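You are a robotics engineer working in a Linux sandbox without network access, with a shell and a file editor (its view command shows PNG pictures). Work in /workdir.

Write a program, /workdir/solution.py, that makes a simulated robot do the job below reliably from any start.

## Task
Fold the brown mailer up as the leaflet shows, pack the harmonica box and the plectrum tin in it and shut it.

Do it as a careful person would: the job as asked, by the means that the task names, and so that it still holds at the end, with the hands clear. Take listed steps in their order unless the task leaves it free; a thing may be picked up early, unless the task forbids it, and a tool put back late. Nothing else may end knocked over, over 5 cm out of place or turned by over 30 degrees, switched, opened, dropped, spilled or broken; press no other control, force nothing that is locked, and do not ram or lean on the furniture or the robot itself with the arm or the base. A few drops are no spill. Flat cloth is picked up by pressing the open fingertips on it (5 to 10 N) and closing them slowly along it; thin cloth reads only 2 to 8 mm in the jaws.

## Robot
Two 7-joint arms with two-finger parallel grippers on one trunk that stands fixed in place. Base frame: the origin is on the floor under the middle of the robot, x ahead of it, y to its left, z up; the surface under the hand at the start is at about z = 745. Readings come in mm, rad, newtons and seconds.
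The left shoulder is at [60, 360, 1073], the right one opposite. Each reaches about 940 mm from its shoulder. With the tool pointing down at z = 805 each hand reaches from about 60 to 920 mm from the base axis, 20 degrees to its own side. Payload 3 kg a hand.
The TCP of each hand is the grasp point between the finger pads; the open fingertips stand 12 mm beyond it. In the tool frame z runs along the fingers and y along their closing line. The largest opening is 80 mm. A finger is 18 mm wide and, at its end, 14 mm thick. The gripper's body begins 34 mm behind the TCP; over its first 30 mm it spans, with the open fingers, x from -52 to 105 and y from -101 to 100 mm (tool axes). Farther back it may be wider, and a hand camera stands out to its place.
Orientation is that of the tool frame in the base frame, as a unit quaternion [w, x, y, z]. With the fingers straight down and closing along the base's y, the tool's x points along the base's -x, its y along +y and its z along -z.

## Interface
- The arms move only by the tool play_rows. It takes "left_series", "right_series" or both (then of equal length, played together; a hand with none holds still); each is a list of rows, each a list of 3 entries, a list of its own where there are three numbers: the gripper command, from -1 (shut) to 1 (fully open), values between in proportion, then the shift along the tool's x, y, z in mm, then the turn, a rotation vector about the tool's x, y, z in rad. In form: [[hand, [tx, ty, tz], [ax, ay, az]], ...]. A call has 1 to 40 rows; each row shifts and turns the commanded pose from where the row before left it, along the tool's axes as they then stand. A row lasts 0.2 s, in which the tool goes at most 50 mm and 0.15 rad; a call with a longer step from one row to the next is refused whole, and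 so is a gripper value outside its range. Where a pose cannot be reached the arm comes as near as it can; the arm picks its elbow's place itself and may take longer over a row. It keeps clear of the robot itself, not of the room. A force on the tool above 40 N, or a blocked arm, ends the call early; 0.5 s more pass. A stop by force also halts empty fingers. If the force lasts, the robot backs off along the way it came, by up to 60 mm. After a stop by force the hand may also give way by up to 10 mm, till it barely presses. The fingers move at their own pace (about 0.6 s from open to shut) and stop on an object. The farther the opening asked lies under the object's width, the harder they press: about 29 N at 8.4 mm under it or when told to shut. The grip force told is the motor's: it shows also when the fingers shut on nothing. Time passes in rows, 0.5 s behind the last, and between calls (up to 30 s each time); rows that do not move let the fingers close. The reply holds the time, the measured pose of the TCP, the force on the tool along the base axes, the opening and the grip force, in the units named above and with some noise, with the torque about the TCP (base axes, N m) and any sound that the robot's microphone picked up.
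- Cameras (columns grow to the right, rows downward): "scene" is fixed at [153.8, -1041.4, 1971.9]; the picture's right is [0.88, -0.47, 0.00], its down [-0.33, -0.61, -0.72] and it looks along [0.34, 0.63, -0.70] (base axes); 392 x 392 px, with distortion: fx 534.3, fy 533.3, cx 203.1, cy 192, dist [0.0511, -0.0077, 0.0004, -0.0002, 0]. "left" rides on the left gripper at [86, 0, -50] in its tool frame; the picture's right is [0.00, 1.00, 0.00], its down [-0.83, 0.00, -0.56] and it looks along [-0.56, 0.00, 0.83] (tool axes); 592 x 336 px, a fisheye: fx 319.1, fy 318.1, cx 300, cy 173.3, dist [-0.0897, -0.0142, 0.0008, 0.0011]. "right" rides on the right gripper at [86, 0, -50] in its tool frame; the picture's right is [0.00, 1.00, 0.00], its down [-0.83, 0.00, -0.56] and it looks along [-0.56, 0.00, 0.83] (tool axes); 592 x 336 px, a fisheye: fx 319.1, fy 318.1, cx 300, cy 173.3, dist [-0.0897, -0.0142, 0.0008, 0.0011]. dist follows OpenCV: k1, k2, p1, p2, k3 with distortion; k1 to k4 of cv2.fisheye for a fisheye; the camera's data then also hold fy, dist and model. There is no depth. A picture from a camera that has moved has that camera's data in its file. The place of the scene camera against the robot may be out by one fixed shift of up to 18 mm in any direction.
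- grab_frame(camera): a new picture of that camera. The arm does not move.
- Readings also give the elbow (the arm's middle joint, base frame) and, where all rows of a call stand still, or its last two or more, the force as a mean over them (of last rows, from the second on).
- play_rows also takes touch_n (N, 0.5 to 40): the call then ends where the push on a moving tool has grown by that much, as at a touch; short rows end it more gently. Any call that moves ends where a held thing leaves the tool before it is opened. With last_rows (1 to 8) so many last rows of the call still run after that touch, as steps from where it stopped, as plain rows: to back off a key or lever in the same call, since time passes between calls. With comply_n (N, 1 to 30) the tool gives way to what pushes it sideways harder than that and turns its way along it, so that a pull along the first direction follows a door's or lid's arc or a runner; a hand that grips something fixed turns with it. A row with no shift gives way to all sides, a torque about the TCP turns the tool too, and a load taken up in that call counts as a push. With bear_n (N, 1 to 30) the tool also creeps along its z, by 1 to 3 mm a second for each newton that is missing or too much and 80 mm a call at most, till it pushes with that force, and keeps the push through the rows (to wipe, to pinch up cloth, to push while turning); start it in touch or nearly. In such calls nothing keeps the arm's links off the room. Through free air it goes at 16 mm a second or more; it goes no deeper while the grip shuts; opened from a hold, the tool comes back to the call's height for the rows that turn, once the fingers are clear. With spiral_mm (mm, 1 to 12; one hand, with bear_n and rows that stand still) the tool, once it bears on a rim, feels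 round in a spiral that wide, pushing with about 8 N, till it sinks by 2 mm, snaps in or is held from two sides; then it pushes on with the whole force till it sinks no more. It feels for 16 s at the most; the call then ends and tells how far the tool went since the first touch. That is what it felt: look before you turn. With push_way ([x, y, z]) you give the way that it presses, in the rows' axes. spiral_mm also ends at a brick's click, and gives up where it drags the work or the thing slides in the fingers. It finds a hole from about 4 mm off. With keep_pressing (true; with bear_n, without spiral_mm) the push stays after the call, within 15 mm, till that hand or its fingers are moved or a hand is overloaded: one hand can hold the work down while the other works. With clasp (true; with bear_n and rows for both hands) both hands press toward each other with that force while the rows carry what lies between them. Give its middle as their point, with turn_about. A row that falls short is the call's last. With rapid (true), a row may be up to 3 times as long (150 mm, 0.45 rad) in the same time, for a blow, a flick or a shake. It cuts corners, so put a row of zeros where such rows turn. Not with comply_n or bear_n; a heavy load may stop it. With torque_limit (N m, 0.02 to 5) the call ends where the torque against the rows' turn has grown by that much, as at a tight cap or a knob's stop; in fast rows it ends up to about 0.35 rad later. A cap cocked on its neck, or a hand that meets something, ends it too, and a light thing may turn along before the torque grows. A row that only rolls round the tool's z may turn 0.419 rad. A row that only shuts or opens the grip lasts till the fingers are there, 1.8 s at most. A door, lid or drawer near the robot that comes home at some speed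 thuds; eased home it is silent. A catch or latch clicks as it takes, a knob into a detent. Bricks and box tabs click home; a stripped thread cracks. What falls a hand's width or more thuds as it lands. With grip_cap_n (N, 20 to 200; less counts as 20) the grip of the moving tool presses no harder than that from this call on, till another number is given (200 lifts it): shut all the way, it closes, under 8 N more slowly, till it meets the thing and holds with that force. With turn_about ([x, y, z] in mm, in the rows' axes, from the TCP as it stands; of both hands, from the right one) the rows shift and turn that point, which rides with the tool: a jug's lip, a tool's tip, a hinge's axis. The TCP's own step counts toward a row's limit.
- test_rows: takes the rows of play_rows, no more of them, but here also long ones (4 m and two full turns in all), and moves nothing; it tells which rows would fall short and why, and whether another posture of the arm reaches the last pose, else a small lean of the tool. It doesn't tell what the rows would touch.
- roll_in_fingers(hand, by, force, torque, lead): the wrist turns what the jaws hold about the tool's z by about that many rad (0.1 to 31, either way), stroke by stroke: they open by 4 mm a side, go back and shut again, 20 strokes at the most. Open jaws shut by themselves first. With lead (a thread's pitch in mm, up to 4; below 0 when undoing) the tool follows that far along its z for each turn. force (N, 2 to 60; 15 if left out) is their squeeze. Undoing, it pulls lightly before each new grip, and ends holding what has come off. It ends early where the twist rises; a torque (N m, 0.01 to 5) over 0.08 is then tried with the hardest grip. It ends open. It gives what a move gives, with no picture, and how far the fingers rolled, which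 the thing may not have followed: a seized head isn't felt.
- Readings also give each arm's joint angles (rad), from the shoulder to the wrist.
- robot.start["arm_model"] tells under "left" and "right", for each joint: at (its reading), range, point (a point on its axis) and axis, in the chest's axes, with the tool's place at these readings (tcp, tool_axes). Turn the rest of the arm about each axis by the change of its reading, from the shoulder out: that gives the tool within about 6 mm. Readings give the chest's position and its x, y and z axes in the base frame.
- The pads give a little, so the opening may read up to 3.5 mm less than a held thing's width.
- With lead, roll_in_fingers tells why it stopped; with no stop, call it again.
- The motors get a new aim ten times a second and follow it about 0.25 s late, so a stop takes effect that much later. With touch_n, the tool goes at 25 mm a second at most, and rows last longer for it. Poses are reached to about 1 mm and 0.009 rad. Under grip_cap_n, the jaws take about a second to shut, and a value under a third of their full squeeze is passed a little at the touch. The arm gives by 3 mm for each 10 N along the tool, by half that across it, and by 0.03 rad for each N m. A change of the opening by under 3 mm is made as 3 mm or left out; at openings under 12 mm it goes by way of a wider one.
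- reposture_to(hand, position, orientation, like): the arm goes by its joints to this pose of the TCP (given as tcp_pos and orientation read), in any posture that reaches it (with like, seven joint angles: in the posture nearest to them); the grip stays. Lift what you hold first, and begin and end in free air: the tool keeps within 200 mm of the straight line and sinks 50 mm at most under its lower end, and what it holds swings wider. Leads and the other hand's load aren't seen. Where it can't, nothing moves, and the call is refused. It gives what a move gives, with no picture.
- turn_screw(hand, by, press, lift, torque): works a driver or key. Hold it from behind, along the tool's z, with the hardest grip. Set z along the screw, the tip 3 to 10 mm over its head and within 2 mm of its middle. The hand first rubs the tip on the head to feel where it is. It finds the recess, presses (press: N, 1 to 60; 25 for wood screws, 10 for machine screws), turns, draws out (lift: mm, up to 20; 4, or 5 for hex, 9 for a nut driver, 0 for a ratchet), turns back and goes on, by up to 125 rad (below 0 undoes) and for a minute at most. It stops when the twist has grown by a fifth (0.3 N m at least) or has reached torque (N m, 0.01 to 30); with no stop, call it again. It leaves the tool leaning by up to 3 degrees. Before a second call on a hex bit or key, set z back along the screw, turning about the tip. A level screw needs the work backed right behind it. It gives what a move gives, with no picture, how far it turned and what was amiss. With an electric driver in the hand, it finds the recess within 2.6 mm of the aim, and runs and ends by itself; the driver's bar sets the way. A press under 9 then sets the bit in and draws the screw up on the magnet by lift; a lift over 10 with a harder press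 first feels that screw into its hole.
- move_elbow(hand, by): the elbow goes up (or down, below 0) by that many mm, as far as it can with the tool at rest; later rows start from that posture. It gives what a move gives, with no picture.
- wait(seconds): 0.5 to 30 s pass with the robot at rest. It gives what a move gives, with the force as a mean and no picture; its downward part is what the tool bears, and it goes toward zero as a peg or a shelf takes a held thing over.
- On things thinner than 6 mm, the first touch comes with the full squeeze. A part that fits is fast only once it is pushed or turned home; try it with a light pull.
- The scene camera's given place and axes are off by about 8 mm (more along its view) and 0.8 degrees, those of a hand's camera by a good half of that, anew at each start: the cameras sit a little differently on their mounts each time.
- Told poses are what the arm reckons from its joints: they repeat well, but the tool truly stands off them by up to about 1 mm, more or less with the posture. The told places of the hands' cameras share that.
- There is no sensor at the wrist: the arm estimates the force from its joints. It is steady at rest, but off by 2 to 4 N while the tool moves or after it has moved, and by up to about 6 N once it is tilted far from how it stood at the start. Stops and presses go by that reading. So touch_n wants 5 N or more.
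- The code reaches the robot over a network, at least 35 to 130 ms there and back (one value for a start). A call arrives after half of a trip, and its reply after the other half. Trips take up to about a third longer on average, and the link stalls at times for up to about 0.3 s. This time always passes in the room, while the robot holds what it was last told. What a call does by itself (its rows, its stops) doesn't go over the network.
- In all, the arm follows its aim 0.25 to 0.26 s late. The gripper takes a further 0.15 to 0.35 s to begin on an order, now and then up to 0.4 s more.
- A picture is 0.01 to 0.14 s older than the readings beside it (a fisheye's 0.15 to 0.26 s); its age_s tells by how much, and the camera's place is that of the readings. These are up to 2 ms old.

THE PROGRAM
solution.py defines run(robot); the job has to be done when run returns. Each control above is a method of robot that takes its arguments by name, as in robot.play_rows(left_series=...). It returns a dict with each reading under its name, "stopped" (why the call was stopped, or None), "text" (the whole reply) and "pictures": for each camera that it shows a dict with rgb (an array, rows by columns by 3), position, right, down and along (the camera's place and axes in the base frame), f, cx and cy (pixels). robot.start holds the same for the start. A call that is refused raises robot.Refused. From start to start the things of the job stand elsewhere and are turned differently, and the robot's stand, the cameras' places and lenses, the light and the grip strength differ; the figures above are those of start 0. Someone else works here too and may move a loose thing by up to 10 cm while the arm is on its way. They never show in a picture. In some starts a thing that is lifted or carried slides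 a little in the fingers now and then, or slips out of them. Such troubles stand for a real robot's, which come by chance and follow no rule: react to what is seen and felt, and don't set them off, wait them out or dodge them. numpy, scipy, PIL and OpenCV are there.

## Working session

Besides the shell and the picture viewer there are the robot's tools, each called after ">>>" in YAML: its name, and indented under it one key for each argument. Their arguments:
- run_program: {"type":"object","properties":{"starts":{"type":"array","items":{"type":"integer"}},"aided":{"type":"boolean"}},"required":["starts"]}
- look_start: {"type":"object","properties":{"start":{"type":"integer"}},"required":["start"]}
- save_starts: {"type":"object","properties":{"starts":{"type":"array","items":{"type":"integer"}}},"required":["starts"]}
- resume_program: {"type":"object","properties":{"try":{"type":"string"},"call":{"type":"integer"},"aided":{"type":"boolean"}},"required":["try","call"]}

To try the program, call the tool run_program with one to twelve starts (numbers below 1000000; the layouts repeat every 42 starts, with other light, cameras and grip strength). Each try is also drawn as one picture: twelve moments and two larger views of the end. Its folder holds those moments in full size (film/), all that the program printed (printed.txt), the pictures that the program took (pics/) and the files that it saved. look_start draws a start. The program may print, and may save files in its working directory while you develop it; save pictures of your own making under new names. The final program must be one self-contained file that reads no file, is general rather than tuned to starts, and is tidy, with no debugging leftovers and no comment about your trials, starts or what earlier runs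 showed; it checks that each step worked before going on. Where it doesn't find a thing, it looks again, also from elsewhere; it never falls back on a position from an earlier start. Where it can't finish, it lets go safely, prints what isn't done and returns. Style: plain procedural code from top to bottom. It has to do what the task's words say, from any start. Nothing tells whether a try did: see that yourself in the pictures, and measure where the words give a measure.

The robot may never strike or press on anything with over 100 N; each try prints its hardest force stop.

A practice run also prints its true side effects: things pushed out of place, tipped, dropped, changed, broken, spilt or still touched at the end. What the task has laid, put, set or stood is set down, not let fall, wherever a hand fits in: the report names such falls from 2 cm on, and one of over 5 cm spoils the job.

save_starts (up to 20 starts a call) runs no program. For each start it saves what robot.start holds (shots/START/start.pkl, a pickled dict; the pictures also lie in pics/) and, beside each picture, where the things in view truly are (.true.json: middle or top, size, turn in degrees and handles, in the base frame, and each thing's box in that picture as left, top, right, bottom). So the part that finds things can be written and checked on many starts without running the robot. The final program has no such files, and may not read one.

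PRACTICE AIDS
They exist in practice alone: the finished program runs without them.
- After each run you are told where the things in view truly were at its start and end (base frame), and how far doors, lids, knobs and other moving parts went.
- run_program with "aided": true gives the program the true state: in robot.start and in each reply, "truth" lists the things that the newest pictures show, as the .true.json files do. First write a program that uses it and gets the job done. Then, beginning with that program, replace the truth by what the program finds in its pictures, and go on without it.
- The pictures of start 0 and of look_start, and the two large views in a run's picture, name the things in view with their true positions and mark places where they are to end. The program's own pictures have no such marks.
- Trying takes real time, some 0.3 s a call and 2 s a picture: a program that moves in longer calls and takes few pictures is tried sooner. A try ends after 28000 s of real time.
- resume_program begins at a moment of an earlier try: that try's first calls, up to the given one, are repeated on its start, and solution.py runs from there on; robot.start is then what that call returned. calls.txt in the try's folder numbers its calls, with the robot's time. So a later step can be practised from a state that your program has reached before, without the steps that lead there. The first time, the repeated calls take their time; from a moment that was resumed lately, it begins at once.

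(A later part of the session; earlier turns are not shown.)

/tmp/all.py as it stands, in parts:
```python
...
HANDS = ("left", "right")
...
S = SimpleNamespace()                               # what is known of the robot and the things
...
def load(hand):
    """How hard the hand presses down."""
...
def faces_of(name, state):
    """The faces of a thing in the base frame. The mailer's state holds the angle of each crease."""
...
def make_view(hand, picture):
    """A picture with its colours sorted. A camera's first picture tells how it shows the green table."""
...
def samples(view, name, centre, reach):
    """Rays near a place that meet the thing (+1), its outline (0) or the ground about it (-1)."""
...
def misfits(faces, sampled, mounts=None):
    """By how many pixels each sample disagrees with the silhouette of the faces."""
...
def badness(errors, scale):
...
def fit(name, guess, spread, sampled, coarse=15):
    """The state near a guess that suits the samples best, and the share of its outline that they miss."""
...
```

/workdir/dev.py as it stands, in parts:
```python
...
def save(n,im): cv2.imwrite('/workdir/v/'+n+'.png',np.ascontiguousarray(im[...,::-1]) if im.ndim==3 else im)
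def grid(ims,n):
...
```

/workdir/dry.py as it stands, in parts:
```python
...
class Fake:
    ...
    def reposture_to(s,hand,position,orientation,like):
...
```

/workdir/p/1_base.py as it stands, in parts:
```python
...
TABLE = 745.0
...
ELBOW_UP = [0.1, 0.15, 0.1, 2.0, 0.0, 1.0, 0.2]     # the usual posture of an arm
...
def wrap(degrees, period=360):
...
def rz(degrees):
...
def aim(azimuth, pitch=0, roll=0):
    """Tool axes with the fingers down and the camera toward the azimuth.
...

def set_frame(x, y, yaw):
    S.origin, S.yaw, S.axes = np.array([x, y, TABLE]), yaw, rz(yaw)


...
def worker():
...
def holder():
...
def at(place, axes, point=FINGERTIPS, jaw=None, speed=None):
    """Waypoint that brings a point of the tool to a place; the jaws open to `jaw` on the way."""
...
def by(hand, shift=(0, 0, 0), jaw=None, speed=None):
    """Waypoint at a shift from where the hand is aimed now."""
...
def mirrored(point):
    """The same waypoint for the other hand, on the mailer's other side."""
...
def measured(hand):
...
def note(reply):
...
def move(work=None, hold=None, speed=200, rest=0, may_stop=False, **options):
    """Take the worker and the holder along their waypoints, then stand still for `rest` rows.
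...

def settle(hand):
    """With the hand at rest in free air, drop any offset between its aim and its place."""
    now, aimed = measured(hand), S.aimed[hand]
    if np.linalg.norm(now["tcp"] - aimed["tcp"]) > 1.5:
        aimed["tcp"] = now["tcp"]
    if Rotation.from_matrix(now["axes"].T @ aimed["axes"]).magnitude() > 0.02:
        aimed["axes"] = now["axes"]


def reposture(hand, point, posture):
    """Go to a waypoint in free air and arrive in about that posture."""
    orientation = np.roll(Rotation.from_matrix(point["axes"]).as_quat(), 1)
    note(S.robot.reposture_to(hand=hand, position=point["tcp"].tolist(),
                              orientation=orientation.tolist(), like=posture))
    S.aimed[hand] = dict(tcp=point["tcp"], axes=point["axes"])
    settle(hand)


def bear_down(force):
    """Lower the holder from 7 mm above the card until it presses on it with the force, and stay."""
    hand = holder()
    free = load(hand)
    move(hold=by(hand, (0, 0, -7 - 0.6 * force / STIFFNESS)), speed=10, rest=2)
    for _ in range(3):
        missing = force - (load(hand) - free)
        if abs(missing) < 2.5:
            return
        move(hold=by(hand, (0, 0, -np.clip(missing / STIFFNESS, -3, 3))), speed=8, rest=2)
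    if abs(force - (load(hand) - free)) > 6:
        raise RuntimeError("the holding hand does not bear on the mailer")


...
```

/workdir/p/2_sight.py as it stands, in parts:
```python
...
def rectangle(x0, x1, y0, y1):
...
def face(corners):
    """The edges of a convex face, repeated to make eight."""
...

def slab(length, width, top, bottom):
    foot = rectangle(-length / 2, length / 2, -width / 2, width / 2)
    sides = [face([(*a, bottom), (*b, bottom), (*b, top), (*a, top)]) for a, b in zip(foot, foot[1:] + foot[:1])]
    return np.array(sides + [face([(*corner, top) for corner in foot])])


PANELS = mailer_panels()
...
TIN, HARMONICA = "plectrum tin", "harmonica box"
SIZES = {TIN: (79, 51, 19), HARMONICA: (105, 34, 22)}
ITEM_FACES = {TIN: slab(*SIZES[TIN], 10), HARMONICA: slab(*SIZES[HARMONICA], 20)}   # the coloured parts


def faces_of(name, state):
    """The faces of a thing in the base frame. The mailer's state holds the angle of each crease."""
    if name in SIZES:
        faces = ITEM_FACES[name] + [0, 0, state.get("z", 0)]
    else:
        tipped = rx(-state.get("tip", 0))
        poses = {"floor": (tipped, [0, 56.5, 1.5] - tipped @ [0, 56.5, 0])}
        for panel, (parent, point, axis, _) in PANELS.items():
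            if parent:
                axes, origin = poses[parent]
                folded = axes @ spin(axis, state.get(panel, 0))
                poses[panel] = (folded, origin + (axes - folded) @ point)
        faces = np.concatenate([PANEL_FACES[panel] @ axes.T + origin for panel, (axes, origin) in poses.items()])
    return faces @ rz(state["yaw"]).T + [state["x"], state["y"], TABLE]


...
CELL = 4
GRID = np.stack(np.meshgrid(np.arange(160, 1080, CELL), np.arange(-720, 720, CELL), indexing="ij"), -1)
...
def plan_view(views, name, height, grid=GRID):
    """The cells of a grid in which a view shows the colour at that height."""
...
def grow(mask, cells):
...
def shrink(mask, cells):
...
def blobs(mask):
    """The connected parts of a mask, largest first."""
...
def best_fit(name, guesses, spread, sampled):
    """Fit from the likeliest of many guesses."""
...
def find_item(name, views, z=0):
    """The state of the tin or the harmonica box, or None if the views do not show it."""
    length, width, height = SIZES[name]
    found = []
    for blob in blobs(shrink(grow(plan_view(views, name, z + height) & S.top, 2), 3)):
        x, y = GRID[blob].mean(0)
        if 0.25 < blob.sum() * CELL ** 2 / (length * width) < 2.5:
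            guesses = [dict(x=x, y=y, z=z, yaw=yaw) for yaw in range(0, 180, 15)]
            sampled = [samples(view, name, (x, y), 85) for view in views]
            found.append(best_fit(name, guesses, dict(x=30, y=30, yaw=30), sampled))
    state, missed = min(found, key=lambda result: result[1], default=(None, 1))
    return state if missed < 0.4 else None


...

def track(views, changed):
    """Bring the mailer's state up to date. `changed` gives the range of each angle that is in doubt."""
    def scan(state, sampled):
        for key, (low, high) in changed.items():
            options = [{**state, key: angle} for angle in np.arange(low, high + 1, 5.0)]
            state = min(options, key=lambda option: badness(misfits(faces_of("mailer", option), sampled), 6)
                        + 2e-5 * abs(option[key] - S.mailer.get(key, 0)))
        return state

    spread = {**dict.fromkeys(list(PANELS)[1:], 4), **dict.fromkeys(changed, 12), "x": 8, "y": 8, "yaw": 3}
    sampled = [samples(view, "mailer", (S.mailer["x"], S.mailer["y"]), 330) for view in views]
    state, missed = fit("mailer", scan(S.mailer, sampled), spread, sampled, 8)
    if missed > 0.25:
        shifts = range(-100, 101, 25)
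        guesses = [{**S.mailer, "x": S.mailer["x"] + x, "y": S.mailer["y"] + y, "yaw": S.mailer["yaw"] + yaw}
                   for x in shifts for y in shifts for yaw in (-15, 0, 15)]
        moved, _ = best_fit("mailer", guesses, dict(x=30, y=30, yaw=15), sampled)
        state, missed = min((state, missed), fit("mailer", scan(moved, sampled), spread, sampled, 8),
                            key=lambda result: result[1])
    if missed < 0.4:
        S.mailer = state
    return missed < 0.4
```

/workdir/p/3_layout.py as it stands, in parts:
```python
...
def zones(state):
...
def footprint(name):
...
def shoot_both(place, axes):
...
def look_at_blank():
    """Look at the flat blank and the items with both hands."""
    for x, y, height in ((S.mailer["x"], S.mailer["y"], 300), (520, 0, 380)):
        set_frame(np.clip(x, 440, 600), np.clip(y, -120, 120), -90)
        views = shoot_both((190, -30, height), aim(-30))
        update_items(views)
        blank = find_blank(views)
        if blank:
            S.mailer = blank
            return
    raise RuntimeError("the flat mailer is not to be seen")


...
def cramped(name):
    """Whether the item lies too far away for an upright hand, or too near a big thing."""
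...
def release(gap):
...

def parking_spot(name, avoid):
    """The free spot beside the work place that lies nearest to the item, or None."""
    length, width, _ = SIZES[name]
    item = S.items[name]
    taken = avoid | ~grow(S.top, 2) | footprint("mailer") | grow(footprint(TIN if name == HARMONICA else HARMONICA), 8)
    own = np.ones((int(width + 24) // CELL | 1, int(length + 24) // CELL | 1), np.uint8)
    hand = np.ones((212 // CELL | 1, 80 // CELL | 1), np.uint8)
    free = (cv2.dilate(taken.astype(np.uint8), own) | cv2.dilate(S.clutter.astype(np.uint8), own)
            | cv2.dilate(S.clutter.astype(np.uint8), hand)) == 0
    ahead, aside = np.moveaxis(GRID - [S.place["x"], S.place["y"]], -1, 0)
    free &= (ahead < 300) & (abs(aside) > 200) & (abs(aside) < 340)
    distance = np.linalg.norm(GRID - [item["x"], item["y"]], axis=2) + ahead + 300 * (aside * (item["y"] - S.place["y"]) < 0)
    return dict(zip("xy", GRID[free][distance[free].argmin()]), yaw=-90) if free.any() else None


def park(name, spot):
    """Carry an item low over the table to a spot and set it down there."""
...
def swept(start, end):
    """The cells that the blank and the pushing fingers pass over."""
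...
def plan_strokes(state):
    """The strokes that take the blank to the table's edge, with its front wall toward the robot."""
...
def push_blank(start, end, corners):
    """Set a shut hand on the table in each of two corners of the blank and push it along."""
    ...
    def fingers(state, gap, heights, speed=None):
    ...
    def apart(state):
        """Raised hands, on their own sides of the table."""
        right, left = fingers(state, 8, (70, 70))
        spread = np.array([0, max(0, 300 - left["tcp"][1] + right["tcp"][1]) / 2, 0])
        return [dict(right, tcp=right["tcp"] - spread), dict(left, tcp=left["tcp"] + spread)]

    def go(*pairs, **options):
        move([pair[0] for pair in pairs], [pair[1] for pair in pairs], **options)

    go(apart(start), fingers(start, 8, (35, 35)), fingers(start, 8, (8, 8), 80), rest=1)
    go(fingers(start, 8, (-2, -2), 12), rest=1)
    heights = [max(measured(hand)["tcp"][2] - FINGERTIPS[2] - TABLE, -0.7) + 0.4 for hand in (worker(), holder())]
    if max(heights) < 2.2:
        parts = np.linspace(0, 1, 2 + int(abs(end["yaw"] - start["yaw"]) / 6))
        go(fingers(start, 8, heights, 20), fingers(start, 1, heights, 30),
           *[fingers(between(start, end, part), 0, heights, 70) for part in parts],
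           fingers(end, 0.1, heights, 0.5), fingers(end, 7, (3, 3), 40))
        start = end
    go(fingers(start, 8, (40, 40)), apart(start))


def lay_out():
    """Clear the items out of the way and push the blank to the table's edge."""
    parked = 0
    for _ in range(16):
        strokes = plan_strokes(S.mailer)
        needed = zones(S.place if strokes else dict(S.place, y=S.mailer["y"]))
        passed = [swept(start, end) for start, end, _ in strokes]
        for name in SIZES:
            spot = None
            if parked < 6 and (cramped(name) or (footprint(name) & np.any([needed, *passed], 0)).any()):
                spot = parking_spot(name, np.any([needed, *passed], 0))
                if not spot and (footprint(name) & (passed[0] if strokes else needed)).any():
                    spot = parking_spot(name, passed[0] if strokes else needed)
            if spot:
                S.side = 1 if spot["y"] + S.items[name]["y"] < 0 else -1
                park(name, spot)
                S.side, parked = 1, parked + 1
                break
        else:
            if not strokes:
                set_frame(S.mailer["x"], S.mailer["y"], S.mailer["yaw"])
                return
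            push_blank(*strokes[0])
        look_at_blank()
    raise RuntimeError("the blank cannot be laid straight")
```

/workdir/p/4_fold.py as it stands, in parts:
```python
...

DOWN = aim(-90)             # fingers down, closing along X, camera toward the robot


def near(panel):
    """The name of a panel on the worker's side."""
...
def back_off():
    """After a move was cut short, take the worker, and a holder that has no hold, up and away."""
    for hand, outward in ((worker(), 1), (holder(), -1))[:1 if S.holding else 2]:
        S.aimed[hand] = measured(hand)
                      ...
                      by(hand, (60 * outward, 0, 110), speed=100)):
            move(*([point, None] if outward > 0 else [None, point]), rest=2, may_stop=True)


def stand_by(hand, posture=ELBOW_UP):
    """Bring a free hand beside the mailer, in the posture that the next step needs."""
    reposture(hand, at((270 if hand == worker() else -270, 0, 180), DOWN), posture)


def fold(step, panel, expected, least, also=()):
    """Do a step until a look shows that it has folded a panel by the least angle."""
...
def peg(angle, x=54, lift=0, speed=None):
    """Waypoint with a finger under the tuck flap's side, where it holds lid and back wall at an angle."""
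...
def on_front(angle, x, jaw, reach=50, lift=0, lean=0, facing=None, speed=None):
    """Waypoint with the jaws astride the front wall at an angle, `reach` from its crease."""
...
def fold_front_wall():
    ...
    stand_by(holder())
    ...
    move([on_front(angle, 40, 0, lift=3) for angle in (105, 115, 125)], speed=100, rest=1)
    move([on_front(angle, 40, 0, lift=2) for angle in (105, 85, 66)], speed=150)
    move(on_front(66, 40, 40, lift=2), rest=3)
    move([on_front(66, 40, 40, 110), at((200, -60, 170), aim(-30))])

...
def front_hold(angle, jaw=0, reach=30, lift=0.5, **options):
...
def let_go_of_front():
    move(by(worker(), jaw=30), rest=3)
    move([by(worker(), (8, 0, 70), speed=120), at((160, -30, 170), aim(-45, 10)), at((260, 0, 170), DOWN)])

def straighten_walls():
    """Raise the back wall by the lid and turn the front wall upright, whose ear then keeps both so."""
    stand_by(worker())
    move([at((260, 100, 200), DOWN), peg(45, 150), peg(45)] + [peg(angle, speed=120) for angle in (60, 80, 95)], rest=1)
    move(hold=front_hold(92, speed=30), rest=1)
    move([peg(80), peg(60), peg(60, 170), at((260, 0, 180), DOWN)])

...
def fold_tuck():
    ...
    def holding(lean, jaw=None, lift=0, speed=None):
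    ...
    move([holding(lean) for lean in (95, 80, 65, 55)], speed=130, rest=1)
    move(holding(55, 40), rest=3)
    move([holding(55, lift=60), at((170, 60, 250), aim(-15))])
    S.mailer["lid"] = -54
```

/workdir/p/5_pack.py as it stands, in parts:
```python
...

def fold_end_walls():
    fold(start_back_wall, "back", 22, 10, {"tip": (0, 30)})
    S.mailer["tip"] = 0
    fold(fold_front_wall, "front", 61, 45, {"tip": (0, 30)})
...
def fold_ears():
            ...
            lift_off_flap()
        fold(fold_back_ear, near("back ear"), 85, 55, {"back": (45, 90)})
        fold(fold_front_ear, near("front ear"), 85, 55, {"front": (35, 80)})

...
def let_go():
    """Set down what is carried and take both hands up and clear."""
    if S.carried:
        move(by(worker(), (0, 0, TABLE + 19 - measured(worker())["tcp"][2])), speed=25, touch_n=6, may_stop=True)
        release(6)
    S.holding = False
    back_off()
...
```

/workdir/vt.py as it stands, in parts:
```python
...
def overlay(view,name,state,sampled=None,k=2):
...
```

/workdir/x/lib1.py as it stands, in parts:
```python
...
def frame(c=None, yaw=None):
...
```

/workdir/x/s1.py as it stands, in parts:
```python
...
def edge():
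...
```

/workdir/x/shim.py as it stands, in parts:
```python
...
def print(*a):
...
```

```bash
cd /workdir && ./rc 042_start123 1 45 j | cut -c1-230 | head -24; echo; ./rc 042_start95 27 45 j | cut -c1-250; cat kin.py
```

```text
frame [ 442. -113.  745.] -89.0
1 2s l(-283,-7,370)w80[ 0.3 -0.4  0.1  2.3  0.1  1.3  0.6] r(57,-13,370)w80[ 0.2 -0.4  0.2  2.3  0.1  1.3  0.5] M0,0,1 y-89 t0 
4 6s l(-341,124,300)w80[ 0.4 -0.1 -0.1  2.2 -0.   1.  -1.4] r(119,116,300)w80[ 0.3 -0.1  0.   2.2 -0.   1.  -1.4] M0,0,1 y-89 t0 
7 10s l(-341,124,300)w80[ 0.4 -0.1 -0.1  2.2 -0.   1.  -1.4] r(125,294,130)w80[ 0.4  0.6 -0.2  1.9  0.1  0.5  0.1] M0,0,1 y-89 t0 
9 12s l(-341,124,300)w80[ 0.4 -0.1 -0.1  2.2 -0.   1.  -1.4] r(124,296,36)w80[ 0.3  0.8 -0.1  1.8  0.1  0.3  0.1] M0,0,1 y-89 t0 
10 14s l(-341,124,300)w80[ 0.4 -0.1 -0.1  2.2 -0.   1.  -1.4] r(124,295,9)w80[ 0.3  0.8 -0.1  1.8  0.1  0.3  0.1] M0,0,1 y-89 t0 
11 17s l(-341,124,300)w80[ 0.4 -0.1 -0.1  2.2 -0.   1.  -1.4] r(124,296,9)w50[ 0.3  0.8 -0.1  1.8  0.1  0.3  0.1] M0,0,1 y-89 t0 
12 21s l(-341,124,300)w80[ 0.4 -0.1 -0.1  2.2 -0.   1.  -1.4] r(187,322,22)w50[-0.3  1.   0.4  1.5 -0.1  0.8 -1.5] M0,0,1 y-89 t0 
13 22s l(-341,124,300)w80[ 0.4 -0.1 -0.1  2.2 -0.   1.  -1.4] r(187,322,9)w50[-0.3  1.   0.4  1.5 -0.1  0.7 -1.5] M0,0,1 y-89 t0 
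14 24s l(-341,124,300)w80[ 0.4 -0.1 -0.1  2.2 -0.   1.  -1.4] r(187,322,8)w76[-0.3  1.   0.4  1.5 -0.1  0.7 -1.5] M0,0,1 y-89 t0 
15 25s l(-341,124,300)w80[ 0.4 -0.1 -0.1  2.2 -0.   1.  -1.4] r(187,322,108)w76[-0.3  0.8  0.5  1.5 -0.1  0.9 -1.5] M0,0,1 y-89 t0 
16 28s l(-191,-27,300)w80[ 0.5 -0.3  0.2  2.4  0.1  1.  -0.4] r(188,-35,300)w80[-0.4 -0.7  0.5  2.7  0.3  1.1 -1.2] M0,0,1 y-89 t0 
20 36s l(-191,-27,300)w80[ 0.5 -0.3  0.2  2.4  0.1  1.  -0.4] r(-163,118,190)w80[ 2.8 -1.3 -1.6  1.7 -1.3  1.5  0.5] M0,0,1 y-89 t0 
21 38s l(-191,-26,306)w80 F1,-4,10[ 0.5 -0.3  0.2  2.4  0.   1.  -0.4] r(-146,118,226)w80 F0,2,-11[ 2.7 -1.3 -1.5  1.7 -1.3  1.6  0.5] M0,0,1 y-89 t0 
22 40s l(-191,-27,300)w80[ 0.5 -0.3  0.2  2.4  0.1  1.  -0.4] r(-103,117,300)w80[ 2.6 -1.3 -1.4  1.8 -1.2  1.7  0.5] M0,0,1 y-89 t0 
23 41s l(-191,-27,300)w80[ 0.5 -0.3  0.2  2.4  0.1  1.  -0.4] r(-103,117,300)w80[ 2.6 -1.3 -1.4  1.8 -1.2  1.7  0.5] M0,0,1 y-89 t0 
24 43s l(-207,-27,340)w80[ 0.5 -0.3  0.2  2.4  0.1  1.1 -0.4] r(-103,117,300)w80[ 2.6 -1.3 -1.4  1.8 -1.2  1.7  0.5] M0,0,1 y-89 t0 
25 45s l(-251,-25,411)w80[ 0.4 -0.5  0.1  2.3  0.   1.3 -0.5] r(-103,116,300)w80[ 2.6 -1.3 -1.4  1.8 -1.2  1.7  0.5] M0,0,1 y-89 t0 
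26 48s l(-190,-27,251)w80[ 0.5 -0.2  0.2  2.5  0.1  0.9 -0.4] r(189,-34,250)w80[ 1.5 -1.4 -1.1  2.6 -1.1  1.6  0. ] M0,0,1 y-89 t0 
30 52s l(-191,-28,250)w80[ 0.5 -0.2  0.2  2.5  0.1  0.9 -0.4] r(-137,106,178)w80[ 2.7 -1.2 -1.6  1.8 -1.2  1.4  0.5] M0,0,1 y-89 t0 
31 54s l(-191,-28,250)w80[ 0.5 -0.2  0.2  2.5  0.1  0.9 -0.4] r(-122,106,218)w80[ 2.6 -1.2 -1.6  1.9 -1.2  1.4  0.5] M0,0,1 y-89 t0 
32 56s l(-191,-28,250)w80[ 0.5 -0.2  0.2  2.5  0.1  0.9 -0.4] r(-77,106,288)w80[ 2.5 -1.1 -1.4  1.9 -1.1  1.5  0.4] M0,0,1 y-89 t0 
33 57s l(-191,-28,250)w80[ 0.5 -0.2  0.2  2.5  0.1  0.9 -0.4] r(-77,106,288)w80[ 2.5 -1.1 -1.4  1.9 -1.1  1.5  0.4] M0,0,1 y-89 t0 
34 60s l(-207,-28,290)w80[ 0.5 -0.3  0.2  2.5  0.1  1.  -0.4] r(-78,106,288)w80[ 2.5 -1.1 -1.4  1.9 -1.1  1.5  0.4] M0,0,1 y-89 t0 

frame [596.  87. 745.] 131.0
27 47s l(163,-102,300)w80[ 0.2 -0.1 -0.1  2.2 -0.   1.  -0.9] r(-123,148,299)w80[ 0.   0.1  0.4  2.  -0.   1.1 -0.5] M0,0,1 y131 t0 
30 52s l(154,-79,8)w0[ 0.2  0.5 -0.   2.3  0.   0.3 -0.7] r(-153,79,7)w0[ 0.4  0.8  0.1  1.8 -0.1  0.6  1.4] M0,0,1 y131 t0 
31 54s l(154,-79,0)w0[ 0.2  0.5 -0.   2.3  0.   0.3 -0.7] r(-153,78,0)w0[ 0.4  0.8  0.1  1.8 -0.1  0.6  1.4] M0,0,1 y131 t0 
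32 59s l(180,127,3)w0[ 0.8  0.4 -0.1  2.7  0.4  0.1  0.4] r(-134,-6,3)w0[ 0.3  1.   0.2  1.4 -0.3  0.8  0.6] M24,60,2 y-179 t0 
33 61s l(239,79,70)w0[ 0.9  0.  -0.4  2.9  0.   0.2  0.4] r(-191,42,70)w0[ 0.2  0.8  0.3  1.6 -0.2  0.8  0.5] M24,60,2 y-179 t0 
34 64s l(164,-103,301)w80[ 0.9 -0.1 -0.7  2.2 -0.1  1.  -0.8] r(-124,147,300)w80[-0.1  0.1  0.6  2.  -0.1  1.1 -0.5] M24,60,2 y-179 t0 
37 67s l(182,127,7)w0[ 0.8  0.3 -0.1  2.7  0.4  0.1  0.3] r(-135,-7,8)w0[ 0.3  1.   0.2  1.4 -0.3  0.8  0.6] M24,60,2 y-179 t0 
39 70s l(182,127,0)w0[ 0.8  0.4 -0.1  2.7  0.4  0.1  0.3] r(-135,-7,1)w30[ 0.3  1.   0.2  1.4 -0.3  0.8  0.6] M28,58,2 y-177 t0 
40 73s l(182,127,0)w0[ 0.8  0.4 -0.1  2.7  0.4  0.1  0.3] r(-125,4,41)w30[ 0.3  0.9  0.2  1.5 -0.3  0.8  0.6] M28,58,2 y-177 t0 
41 75s l(182,127,0)w0[ 0.8  0.4 -0.1  2.7  0.4  0.1  0.3] r(-97,40,111)w30[ 0.3  0.6  0.3  1.7 -0.2  0.8  0.7] M28,58,2 y-177 t0 
42 76s l(182,127,0)w30[ 0.8  0.4 -0.1  2.7  0.4  0.1  0.3] r(-97,40,111)w30[ 0.3  0.6  0.3  1.7 -0.2  0.8  0.7] M23,60,2 y-176 t0 
43 78s l(173,115,40)w30[ 0.9  0.2 -0.3  2.7  0.3  0.2  0.4] r(-97,40,111)w30[ 0.3  0.6  0.3  1.7 -0.2  0.8  0.7] M23,60,2 y-176 t0 
44 80s l(144,80,111)w30[ 1.   0.1 -0.4  2.6  0.1  0.5  0.5] r(-97,40,111)w30[ 0.3  0.6  0.3  1.7 -0.2  0.8  0.7] M23,60,2 y-176 t0 
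import numpy as np,pickle
from geo import *
S=pickle.load(open('/workdir/shots/30/start.pkl','rb')); M=S['arm_model']; CH=A(S['chest position'])
def model(h):
    m=M[h]; return A(m['at']),A(m['range']),A(m['point'])+CH,A(m['axis']),A(m['tcp'])+CH,A(m['tool_axes'])
def rod(a,t):
    K=A([[0,-a[2],a[1]],[a[2],0,-a[0]],[-a[1],a[0],0]]); return np.eye(3)+np.sin(t)*K+(1-np.cos(t))*K@K
MD={h:model(h) for h in ('left','right')}
def fk(h,q):
    at,rg,P,AX,tcp,TA=MD[h]; R=np.eye(3); t=np.zeros(3); ps=[]; axs=[]
    for i in range(7):
        ps.append(R@P[i]+t); axs.append(R@AX[i]); Q=rod(AX[i]/np.linalg.norm(AX[i]),q[i]-at[i]); t=t+R@(P[i]-Q@P[i]); R=R@Q
    return R@tcp+t,R@TA.T,A(ps),A(axs)
def ik(h,p,R,q=None,it=60):
    at,rg=MD[h][:2]; q=at.copy() if q is None else q.copy(); mid=rg.mean(1); hw=(rg[:,1]-rg[:,0])/2
    for k in range(it):
        pc,Rc,ps,axs=fk(h,q); e=np.r_[(p-pc)/300,Rot.from_matrix(R@Rc.T).as_rotvec()]
        J=np.r_[np.cross(axs,pc-ps).T/300,axs.T]; Ji=J.T@np.linalg.inv(J@J.T+1e-3*np.eye(6)); x=(q-mid)/hw
        d=Ji@e+(np.eye(7)-Ji@J)@(-.1*x**7)*(k<it-8); d*=min(1,.3/np.abs(d).max()); q=np.clip(q+d,rg[:,0]+.02,rg[:,1]-.02)
    return q,np.linalg.norm(e[:3])*300+np.linalg.norm(e[3:])*100
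def reach(h,hand,c=(490,0),q=None):
    p,R,g=hand; Q=rz(-90); q,e=ik(h,A([*c,745])+Q@p,Q@R,q); rg=MD[h][1]; m=np.minimum(q-rg[:,0],rg[:,1]-q)
    return q,'err%.0f j%d:%.2f q=%s'%(e,m.argmin()+1,m.min(),np.round(q,1))
if __name__=='__main__':
    for h in MD: print(MD[h][1].tolist(), np.round(MD[h][2]).tolist()); print(fk(h,MD[h][0])[:2])
def swing(h,p,R,q):
    """walk the self-motion both ways; returns list of q"""
    out=[]; rg=MD[h][1]
    for sg in (-1,1):
        qq=q.copy(); prev=None; L=[]
        for k in range(200):
            pc,Rc,ps,axs=fk(h,qq); J=np.r_[np.cross(axs,pc-ps).T/300,axs.T]; n=np.linalg.svd(J)[2][-1]
            n=n*(np.sign(n@prev) if prev is not None else sg); prev=n; e=np.r_[(p-pc)/300,Rot.from_matrix(R@Rc.T).as_rotvec()]
            qq=qq+.04*n+np.linalg.pinv(J)@e
            if (qq<rg[:,0]).any() or (qq>rg[:,1]).any(): break
            L.append(qq.copy())
        out=L[::-1] if sg<0 else out+L
    return out
```

```bash
cd /workdir && cat > /tmp/a.py <<'E'
import sys; sys.path.insert(0,'/workdir')
from vt import *
LONG = {'front': 'front wall', 'back': 'back wall', 'lid': 'lid', 'tuck': 'tuck flap'}
for s in HANDS:
    for a,b in (('front ear','front ear'),('back ear','back ear'),('wing','lid wing'),('outer','outer wall'),('top','wall top'),('inner','inner wall')): LONG[s+' '+a]=s+' '+b
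V=pickle.load(open('/workdir/runs/042_start72/views.pkl','rb')); ims=[]
for v in V:
    ch=v.get('changed') or {}
    ear=[k for k in ch if 'ear' in k]
    if not ear: continue
    S.green=v['green']; S.mount=v['mount']; view=make_view(v['hand'],v['pic']); T=v['truth']; t=T['brown mailer']
    st=dict(x=t['centre'][0],y=t['centre'][1],yaw=t['yaw'],**{k:T[n]['now'] for k,n in LONG.items() if n in T})
    sm=[samples(view,'mailer',(st['x'],st['y']),330)]
    st2,m=fit('mailer',st,dict(x=8,y=8,yaw=3),sm,8)
    print(v['call'],ear,st[ear[0]],'missed %.2f'%m,' '.join('%d:%.3f'%(a,badness(misfits(faces_of('mailer',{**st2,ear[0]:a}),sm),6)) for a in range(0,111,10)))
    ims.append(overlay(view,'mailer',st2,sm[0])[0:560,200:1000])
dev.save('a',dev.grid(ims,2))
E
python3 /tmp/a.py
```

```text
77 ['right back ear'] 88.8 missed 0.06 0:0.051 10:0.054 20:0.054 30:0.052 40:0.050 50:0.046 60:0.044 70:0.044 80:0.044 90:0.044 100:0.044 110:0.045
83 ['right front ear'] 78.1 missed 0.04 0:0.041 10:0.044 20:0.043 30:0.038 40:0.035 50:0.035 60:0.035 70:0.035 80:0.035 90:0.035 100:0.035 110:0.035
93 ['left back ear'] 88.8 missed 0.02 0:0.020 10:0.022 20:0.024 30:0.023 40:0.019 50:0.017 60:0.014 70:0.015 80:0.015 90:0.015 100:0.015 110:0.015
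99 ['left front ear'] 79.5 missed 0.02 0:0.019 10:0.025 20:0.023 30:0.018 40:0.016 50:0.016 60:0.016 70:0.016 80:0.016 90:0.016 100:0.016 110:0.016
```

View /workdir/v/a.png

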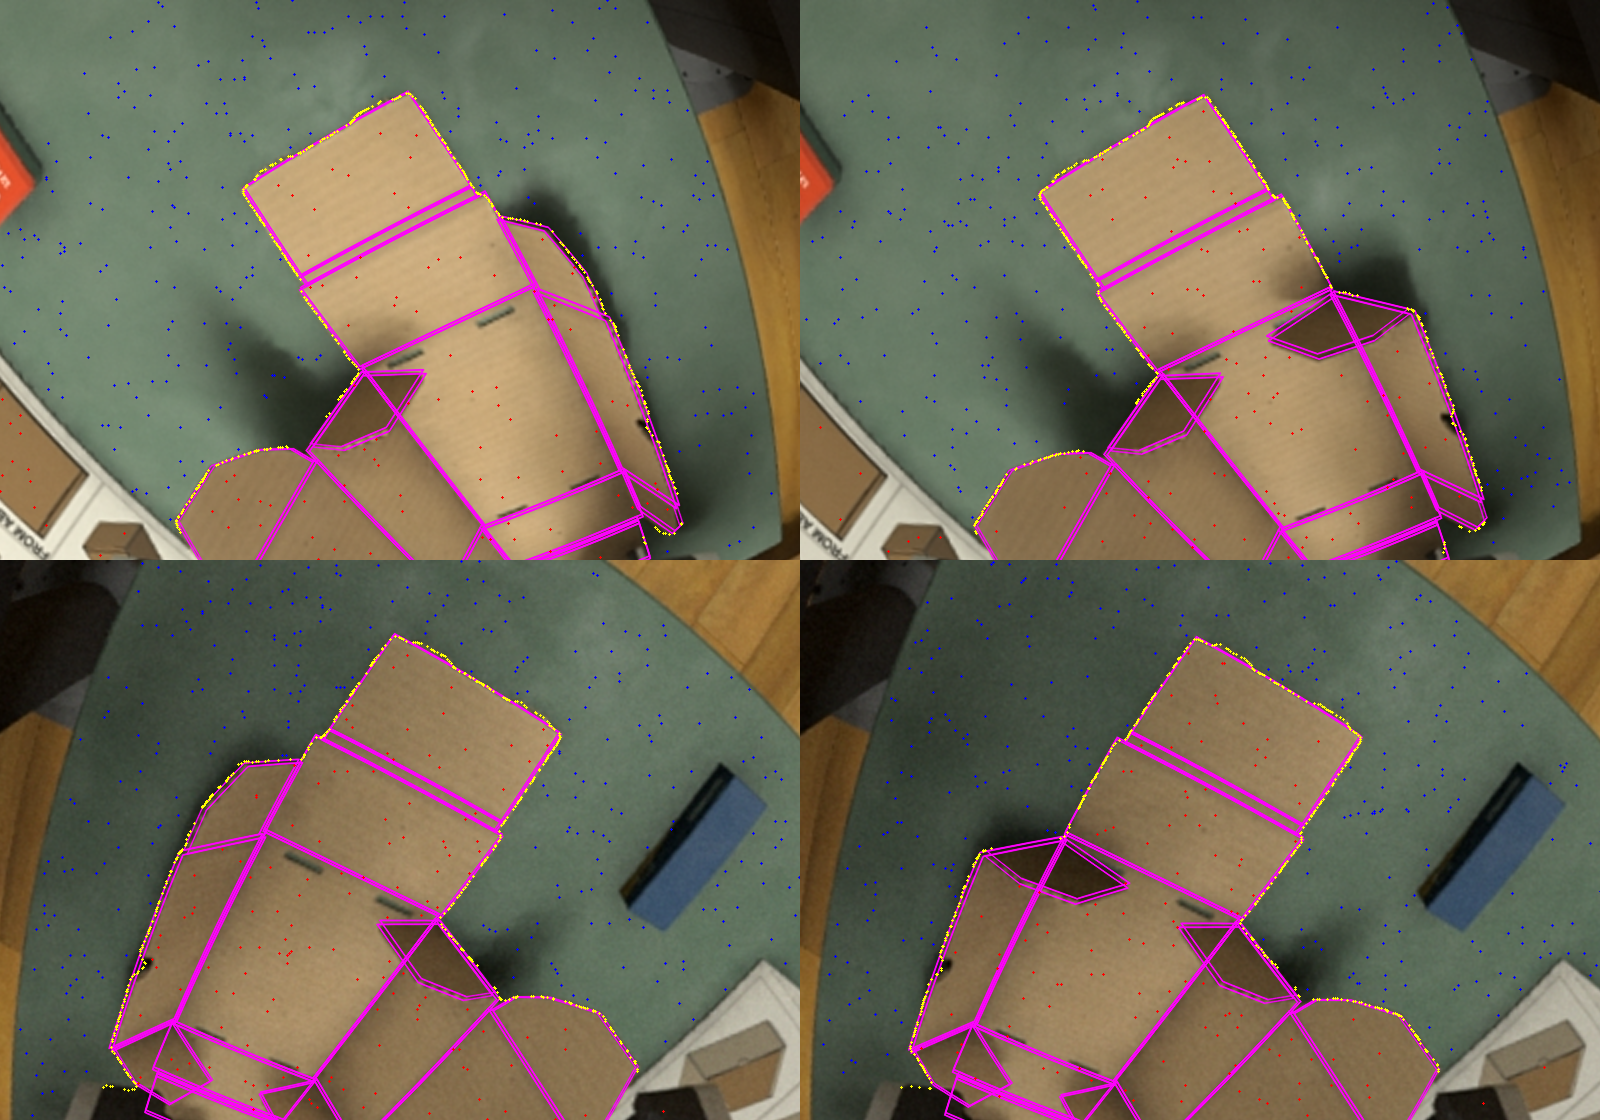

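```bash
cd /workdir && python3 - <<'E'
import re
def sub(f,a,b,n=1):
    s=open(f).read(); assert s.count(a)>=1,(f,a); assert n==0 or s.count(a)==n,(f,a,s.count(a)); open(f,'w').write(s.replace(a,b))
# ---- sight
f='p/2_sight.py'
sub(f,'''def slab(length, width, top, bottom):
    foot = rectangle(-length / 2, length / 2, -width / 2, width / 2)
    sides = [face([(*a, bottom), (*b, bottom), (*b, top), (*a, top)]) for a, b in zip(foot, foot[1:] + foot[:1])]''',
'''def slab(length, width, top):
    foot = rectangle(-length / 2, length / 2, -width / 2, width / 2)
    sides = [face([(*a, 0), (*b, 0), (*b, top), (*a, top)]) for a, b in zip(foot, foot[1:] + foot[:1])]''')
sub(f,'''ITEM_FACES = {TIN: slab(*SIZES[TIN], 10), HARMONICA: slab(*SIZES[HARMONICA], 20)}   # the coloured parts
''','''ITEM_FACES = {name: slab(*size) for name, size in SIZES.items()}
''')
sub(f,'''    """The faces of a thing in the base frame. The mailer's state holds the angle of each crease."""
    if name in SIZES:
        faces = ITEM_FACES[name] + [0, 0, state.get("z", 0)]
''','''    """The faces of a thing in the base frame.

    The mailer's state holds the angle of each crease, an item's the height where its colour begins.
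    """
    if name in SIZES:
        lowest = min(state.get("foot", 0), SIZES[name][2] - 1)
        faces = np.maximum(ITEM_FACES[name], [-np.inf, -np.inf, lowest]) + [0, 0, state.get("z", 0)]
''')
sub(f,'''    for blob in blobs(shrink(grow(plan_view(views, name, z + height) & S.top, 2), 3)):
        x, y = GRID[blob].mean(0)
        if 0.25 < blob.sum() * CELL ** 2 / (length * width) < 2.5:
            guesses = [dict(x=x, y=y, z=z, yaw=yaw) for yaw in range(0, 180, 15)]
            sampled = [samples(view, name, (x, y), 85) for view in views]
            found.append(best_fit(name, guesses, dict(x=30, y=30, yaw=30), sampled))''',
'''    for blob in blobs(shrink(grow(plan_view(views, name, z + height) & S.top, 6), 7)):
        x, y = GRID[blob].mean(0)
        if 0.15 < blob.sum() * CELL ** 2 / (length * width) < 2.5:
            guesses = [dict(x=x, y=y, z=z, yaw=yaw, foot=12) for yaw in range(0, 180, 15)]
            sampled = [samples(view, name, (x, y), 85) for view in views]
            found.append(best_fit(name, guesses, dict(x=30, y=30, yaw=30, foot=5), sampled))''')
s=open(f).read(); i=s.index('def track(')
s=s[:i]+'''def track(views, changed):
    """Bring the mailer's state up to date. `changed` gives the range of each angle that is in doubt."""
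    spread = {**dict.fromkeys(list(PANELS)[1:], 4), **dict.fromkeys(changed, 12), "x": 8, "y": 8, "yaw": 3}
    sampled = [samples(view, "mailer", (S.mailer["x"], S.mailer["y"]), 330) for view in views]

    def refined(state):
        for coarse in (8, 3):
            for key, (low, high) in changed.items():
                options = [{**state, key: angle} for angle in np.arange(low, high + 1, 5.0)]
                state = min(options, key=lambda option: badness(misfits(faces_of("mailer", option), sampled), 6)
                            + 4e-5 * abs(option[key] - S.mailer.get(key, 0)))
            state, missed = fit("mailer", state, spread, sampled, coarse)
        return state, missed

    state, missed = refined(S.mailer)
    if missed > 0.2:
        shifts = range(-100, 101, 25)
        guesses = [{**S.mailer, "x": S.mailer["x"] + x, "y": S.mailer["y"] + y, "yaw": S.mailer["yaw"] + yaw}
                   for x in shifts for y in shifts for yaw in (-15, 0, 15)]
        moved, _ = best_fit("mailer", guesses, dict(x=30, y=30, yaw=15), sampled)
        state, missed = min((state, missed), refined(moved), key=lambda result: result[1])
    if missed < 0.3:
        S.mailer = state
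    return missed < 0.3

'''
open(f,'w').write(s)
# ---- base
f='p/1_base.py'
sub(f,'''    note(S.robot.reposture_to(hand=hand, position=point["tcp"].tolist(),
                              orientation=orientation.tolist(), like=posture))
    S.aimed[hand] = dict(tcp=point["tcp"], axes=point["axes"])
    settle(hand)
''','''    try:
        note(S.robot.reposture_to(hand=hand, position=point["tcp"].tolist(),
                                  orientation=orientation.tolist(), like=posture))
        S.aimed[hand] = dict(tcp=point["tcp"], axes=point["axes"])
    except S.robot.Refused:
        move_hand(hand, point, rest=2)
    settle(hand)


def stand_by(hand, posture=ELBOW_UP):
    """Bring a free hand beside the mailer, in the posture that the next step needs."""
    reposture(hand, at((270 if hand == worker() else -270, 0, 180), DOWN), posture)


def free_card(jaw):
    """Let go of a panel. Thin card can cling to a finger; it comes off when the jaws shut and open again."""
    for width in (14, 0, jaw):
        move(by(worker(), jaw=width), rest=4, may_stop=True)
''')
sub(f,'''def settle(hand):''','''def move_hand(hand, path, **options):
    return move(**{"work" if hand == worker() else "hold": path}, **options)


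def settle(hand):''')
sub(f,'''def set_frame(x, y, yaw):''','''DOWN = aim(-90)             # fingers down, closing along X, camera toward the robot


def set_frame(x, y, yaw):''')
# ---- layout
f='p/3_layout.py'
sub(f,'''        set_frame(np.clip(x, 440, 600), np.clip(y, -120, 120), -90)
        views = shoot_both((190, -30, height), aim(-30))
''','''        set_frame(np.clip(x, 440, 600), np.clip(y, -120, 120), -90)
        point = at((190, -30, height), aim(-30))
        reposture(worker(), point, ELBOW_UP)
        reposture(holder(), mirrored(point), ELBOW_UP)
        views = shoot_both((190, -30, height), aim(-30))
''')
sub(f,'''    go(apart(start), fingers(start, 8, (35, 35)), fingers(start, 8, (8, 8), 80), rest=1)
    go(fingers(start, 8, (-2, -2), 12), rest=1)
''','''    go(apart(start), fingers(start, 8, (35, 35)), fingers(start, 8, (7, 7), 80), rest=1)
    go(fingers(start, 8, (-1.5, -1.5), 6), rest=1, may_stop=True)
''')
s=open(f).read(); i=s.index('def lay_out(')
s=s[:i]+'''def clear_the_way(strokes):
    """Set an item aside that lies where the work needs room. Returns whether there was one."""
    needed = zones(S.place if strokes else dict(S.place, y=S.mailer["y"]))
    passed = [swept(start, end) for start, end, _ in strokes]
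    ever, next_up = np.any([needed, *passed], 0), [*passed, needed][0]
    for name in SIZES:
        spot = None
        if cramped(name) or (footprint(name) & ever).any():
            spot = parking_spot(name, ever)
        if not spot and (footprint(name) & next_up).any():
            spot = parking_spot(name, next_up)
        if spot:
            S.side = 1 if spot["y"] + S.items[name]["y"] < 0 else -1
            move(hold=at((-430, -60, 300), aim(-150)))
            park(name, spot)
            stand_by(worker())
            return True
    return False


def lay_out():
    """Clear the items out of the way and push the blank to the table's edge."""
    for attempt in range(16):
        strokes = plan_strokes(S.mailer)
        try:
            if attempt < 10 and clear_the_way(strokes):
                S.side = 1
            elif strokes:
                push_blank(*strokes[0])
            else:
                set_frame(S.mailer["x"], S.mailer["y"], S.mailer["yaw"])
                return
        except RuntimeError as trouble:
            print("Trouble while laying out: %s" % trouble)
            S.side = 1
            put_down()
            for hand in HANDS:
                move_hand(hand, by(hand, (0, 0, max(0, TABLE + 120 - S.aimed[hand]["tcp"][2]))), speed=80, may_stop=True)
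        look_at_blank()
    raise RuntimeError("the blank cannot be laid straight")

'''
s=s.replace('''def parking_spot(name, avoid):''','''def put_down():
    """Set down whatever is carried, right where the hand is."""
    if S.carried:
        move(by(worker(), (0, 0, TABLE + 19 - measured(worker())["tcp"][2])), speed=25, touch_n=6, may_stop=True)
        release(6)


def parking_spot(name, avoid):''')
s=s.replace('''            S.side = 1
            put_down()
''','''            put_down()
            S.side = 1
''')
open(f,'w').write(s)
# ---- fold
f='p/4_fold.py'
sub(f,'''DOWN = aim(-90)             # fingers down, closing along X, camera toward the robot


''','')
sub(f,'''def stand_by(hand, posture=ELBOW_UP):
    """Bring a free hand beside the mailer, in the posture that the next step needs."""
    reposture(hand, at((270 if hand == worker() else -270, 0, 180), DOWN), posture)


''','')
sub(f,'''move(*([point, None] if outward > 0 else [None, point]), rest=2, may_stop=True)''','''move_hand(hand, point, rest=2, may_stop=True)''')
sub(f,'''    move([on_front(angle, 40, 0, lift=2) for angle in (105, 85, 66)], speed=150)
    move(on_front(66, 40, 40, lift=2), rest=3)
''','''    move([on_front(angle, 40, 0, lift=2) for angle in (105, 85, 66)], speed=150)
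    free_card(40)
''')
sub(f,'''    move(by(worker(), jaw=30), rest=3)
    move([by(worker(), (8, 0, 70), speed=120)''','''    free_card(30)
    move([by(worker(), (8, 0, 70), speed=120)''')
sub(f,'''    move(holding(55, 40), rest=3)
''','''    free_card(40)
''')
sub(f,'''    move(hold=front_hold(92, speed=30), rest=1)
    move([peg(80)''','''    move(hold=[front_hold(92, speed=30), front_hold(92, facing=96, speed=15)], rest=1)
    move([peg(80)''')
sub(f,'''    """Raise the back wall by the lid and turn the front wall upright, whose ear then keeps both so."""''',
'''    """Raise the back wall by the lid and turn the front wall upright; the holder's body then keeps the back ear down."""''')
f='p/5_pack.py'
sub(f,'''85, 55, {"back": (45, 90)})''','''85, 35, {"back": (45, 90)})''')
sub(f,'''85, 55, {"front": (35, 80)})''','''85, 30, {"front": (35, 80)})''')
sub(f,'''    if S.carried:
        move(by(worker(), (0, 0, TABLE + 19 - measured(worker())["tcp"][2])), speed=25, touch_n=6, may_stop=True)
        release(6)
''','''    put_down()
''')
sub(f,'''def fold_end_walls():
''','''def fold_end_walls():
    lay_out()
''')
E
cat > /tmp/a.py <<'E'
import sys; sys.path.insert(0,'/workdir')
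from vt import *
# all stored views: items
for d in sorted(glob.glob('/workdir/runs/042*')):
    V=pickle.load(open(d+'/views.pkl','rb')); st=pickle.load(open(d+'/states.pkl','rb'))[1]; vars(S).update(st); out=[]
    for v in V[4:16]:
        S.green=v['green']; S.mount=v['mount']; view=make_view(v['hand'],v['pic'])
        for name in SIZES:
            s=find_item(name,[view]); t=v['truth'].get(name)
            if s and t:
                e=rz(t['yaw'])[:2,:2].T@[s['x']-t['centre'][0],s['y']-t['centre'][1]]
                out.append('%s%s%.0f,%.0f,%.0f f%.0f'%(name[0],'*' if view['position'][2]<960 else ' ',*e,wrap(s['yaw']-t['yaw'],180),s['foot']))
    print(d[-8:],' | '.join(out))
E
python3 /tmp/a.py
```

```text
start106 h*0,-1,0 f13 | p -4,-12,-0 f13 | h 1,1,-0 f11 | p 2,-3,0 f15 | h 12,0,-1 f13 | p -5,-11,-1 f13 | h 1,1,0 f11 | p 3,-3,0 f15 | h 12,1,-1 f13 | h 1,0,-0 f11 | p 2,-7,-1 f12 | h 7,-0,1 f13 | h 1,0,-0 f9 | p 2,-6,0 f15 | h 12,-0,-1 f13 | p 3,-4,7 f14
start110 p*2,-2,0 f12 | p 3,-1,0 f13 | h 2,4,1 f9 | p*2,-2,-0 f13 | p 3,-2,0 f14 | h 1,4,0 f9 | p*1,-2,0 f12 | p 4,-2,0 f14 | h 2,6,1 f9 | p*2,-2,0 f12 | p 3,-2,0 f14 | h 2,4,1 f9 | p*2,-2,-0 f12 | p 3,-2,0 f14 | h 2,4,0 f10 | p*2,-2,0 f12 | p 3,-2,-0 f13 | h 1,5,1 f9
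start123 p*-2,1,-0 f13 | p 6,6,1 f13 | h -2,-1,0 f11 | p -0,6,0 f12 | h -13,-4,3 f14 | p 6,5,2 f13 | h -2,-1,-0 f9 | p 1,6,-0 f13 | p 8,7,2 f12 | h -3,-1,-0 f10 | p -1,7,1 f13 | p 8,7,2 f13 | h -3,-1,-0 f10 | p -0,7,0 f14
_start72 p*1,-0,-0 f12 | p -5,-6,1 f13 | h 3,0,-1 f11 | p 1,-4,0 f12 | h 8,1,-0 f9 | h*1,0,-1 f16 | p -3,-5,1 f13 | h -3,1,-0 f13 | p 1,-4,0 f12 | h -14,2,-1 f13 | p -5,-4,3 f13 | h -3,1,-0 f13 | p 1,-4,0 f12 | h -15,2,-1 f13 | h -3,1,-0 f17 | p 0,-5,0 f13 | h -9,3,1 f13 | h -2,2,0 f17 | p 0,-4,0 f13 | h -9,2,1 f13
_start86 p*0,-1,1 f14 | h*-25,-8,-0 f11 | p 6,2,2 f13 | h -3,3,0 f10 | p 2,1,1 f12 | h -7,1,0 f8 | h*-2,-0,-0 f5 | p 5,3,2 f13 | h 0,-2,0 f12 | p 2,1,1 f12 | h 6,-2,1 f8 | p 7,1,1 f14 | h 0,-1,0 f12 | p 2,1,1 f12 | h 5,-2,-0 f8 | p 9,4,2 f13 | h -0,-2,0 f12 | p 2,2,1 f13 | h 10,-2,-0 f11 | p 9,4,2 f13 | h 0,-2,0 f10 | p 3,2,1 f12 | h 13,-3,-0 f12
_start95 p*2,-0,1 f12 | p 2,-6,2 f12 | h -1,-2,-0 f12 | p 2,-2,0 f13 | h 4,-3,-0 f10 | p*1,-0,0 f12 | p -6,-3,-0 f12 | h -1,-2,-0 f12 | p -3,-1,-0 f14 | h 4,-3,-0 f10 | p -6,-2,-0 f12 | h -1,-2,-0 f13 | p -3,-1,-0 f14 | h 4,-3,-0 f9
```

View /workdir/start0/pics/000_scene.png

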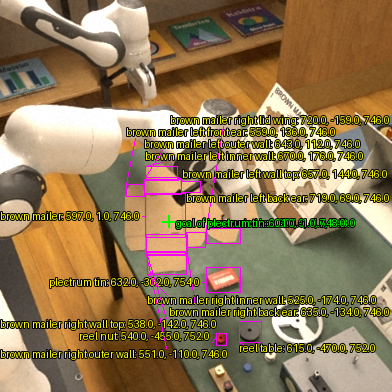

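```bash
cd /workdir && python3 dry.py 30 39,a 11,a 26,a 2,a 3,a 14,a 28,a 2>&1 | cut -c1-400
```

```text
## 30 280.0 375.0 [470, np.float64(0.0), -90]
  park plectrum tin {'x': np.int64(640), 'y': np.int64(-288), 'yaw': -90}
  park harmonica box {'x': np.int64(632), 'y': np.int64(220), 'yaw': -90}
  push [358.   0. -90.] (1, 1)
The mailer is folded, packed and shut.
  452s roll_inner_wall:1130 hands=2.29@12; roll_inner_wall:1133 hands=2.79@1; latch_inner_wall:1142 hands=2.08@2; latch_inner_wall:1143 hands=2.98@0; latch_inner_wall:1145 hands=3.19@0
## 39,a 280.0 325.0 [470, np.float64(0.0), -90]
  park plectrum tin {'x': np.int64(640), 'y': np.int64(-292), 'yaw': -90}
  park harmonica box {'x': np.int64(632), 'y': np.int64(244), 'yaw': -90}
  push [358.   0. -90.] (1, 1)
The mailer is folded, packed and shut.
  52s 
## 11,a 330.0 425.0 [np.float64(480.0), np.float64(45.0), -90]
  park plectrum tin {'x': np.int64(652), 'y': np.int64(-268), 'yaw': -90}
  push [536.  62. 181.] (-1, 1)
  push [501.  48. 210.] (-1, 1)
  push [495.  45. 260.] (-1, 1)
  push [408.  45. 270.] (1, 1)
The mailer is folded, packed and shut.
  74s go:808 lj4=0.05@5; go:808 rj7=0.02@15; go:808 errr=-4.70@16
## 26,a 280 475 [470, np.int64(95), -90]
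  park plectrum tin {'x': np.int64(640), 'y': np.int64(-192), 'yaw': -90}
  park harmonica box {'x': np.int64(632), 'y': np.int64(332), 'yaw': -90}
  push [358.  95. -90.] (1, 1)
The mailer is folded, packed and shut.
  49s 
## 2,a 430.0 375.0 [np.float64(520.0), np.float64(0.0), -90]
  park plectrum tin {'x': np.int64(688), 'y': np.int64(-288), 'yaw': -90}
  push [508.   0. -90.] (1, 1)
The mailer is folded, packed and shut.
  30s 
## 3,a 280 475 [470, np.int64(95), -90]
  park plectrum tin {'x': np.int64(640), 'y': np.int64(-192), 'yaw': -90}
  park harmonica box {'x': np.int64(632), 'y': np.int64(368), 'yaw': -90}
  push [445.  95. -90.] (1, -1)
  push [358.  95. -90.] (1, 1)
The mailer is folded, packed and shut.
  60s go:808 lj4=0.02@8; go:808 errl=-22.90@10
## 14,a 330 375 [np.int64(480), np.int64(0), -90]
  park plectrum tin {'x': np.int64(648), 'y': np.int64(-288), 'yaw': -90}
  park harmonica box {'x': np.int64(708), 'y': np.int64(292), 'yaw': -90}
  push [495.   0. -30.] (1, -1)
  push [495.   0. -80.] (1, -1)
  push [408.  -0. -90.] (1, 1)
The mailer is folded, packed and shut.
  80s go:808 lj7=0.02@16; go:808 errl=-5.88@16
## 28,a 380 375 [np.int64(480), np.int64(0), -90]
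  park harmonica box {'x': np.int64(724), 'y': np.int64(316), 'yaw': -90}
  push [545.  -0.   0.] (1, -1)
  push [545.   0. -30.] (1, -1)
  push [545.   0. -80.] (1, -1)
  push [458.  -0. -90.] (1, 1)
The mailer is folded, packed and shut.
  74s go:808 lj7=0.02@17
```

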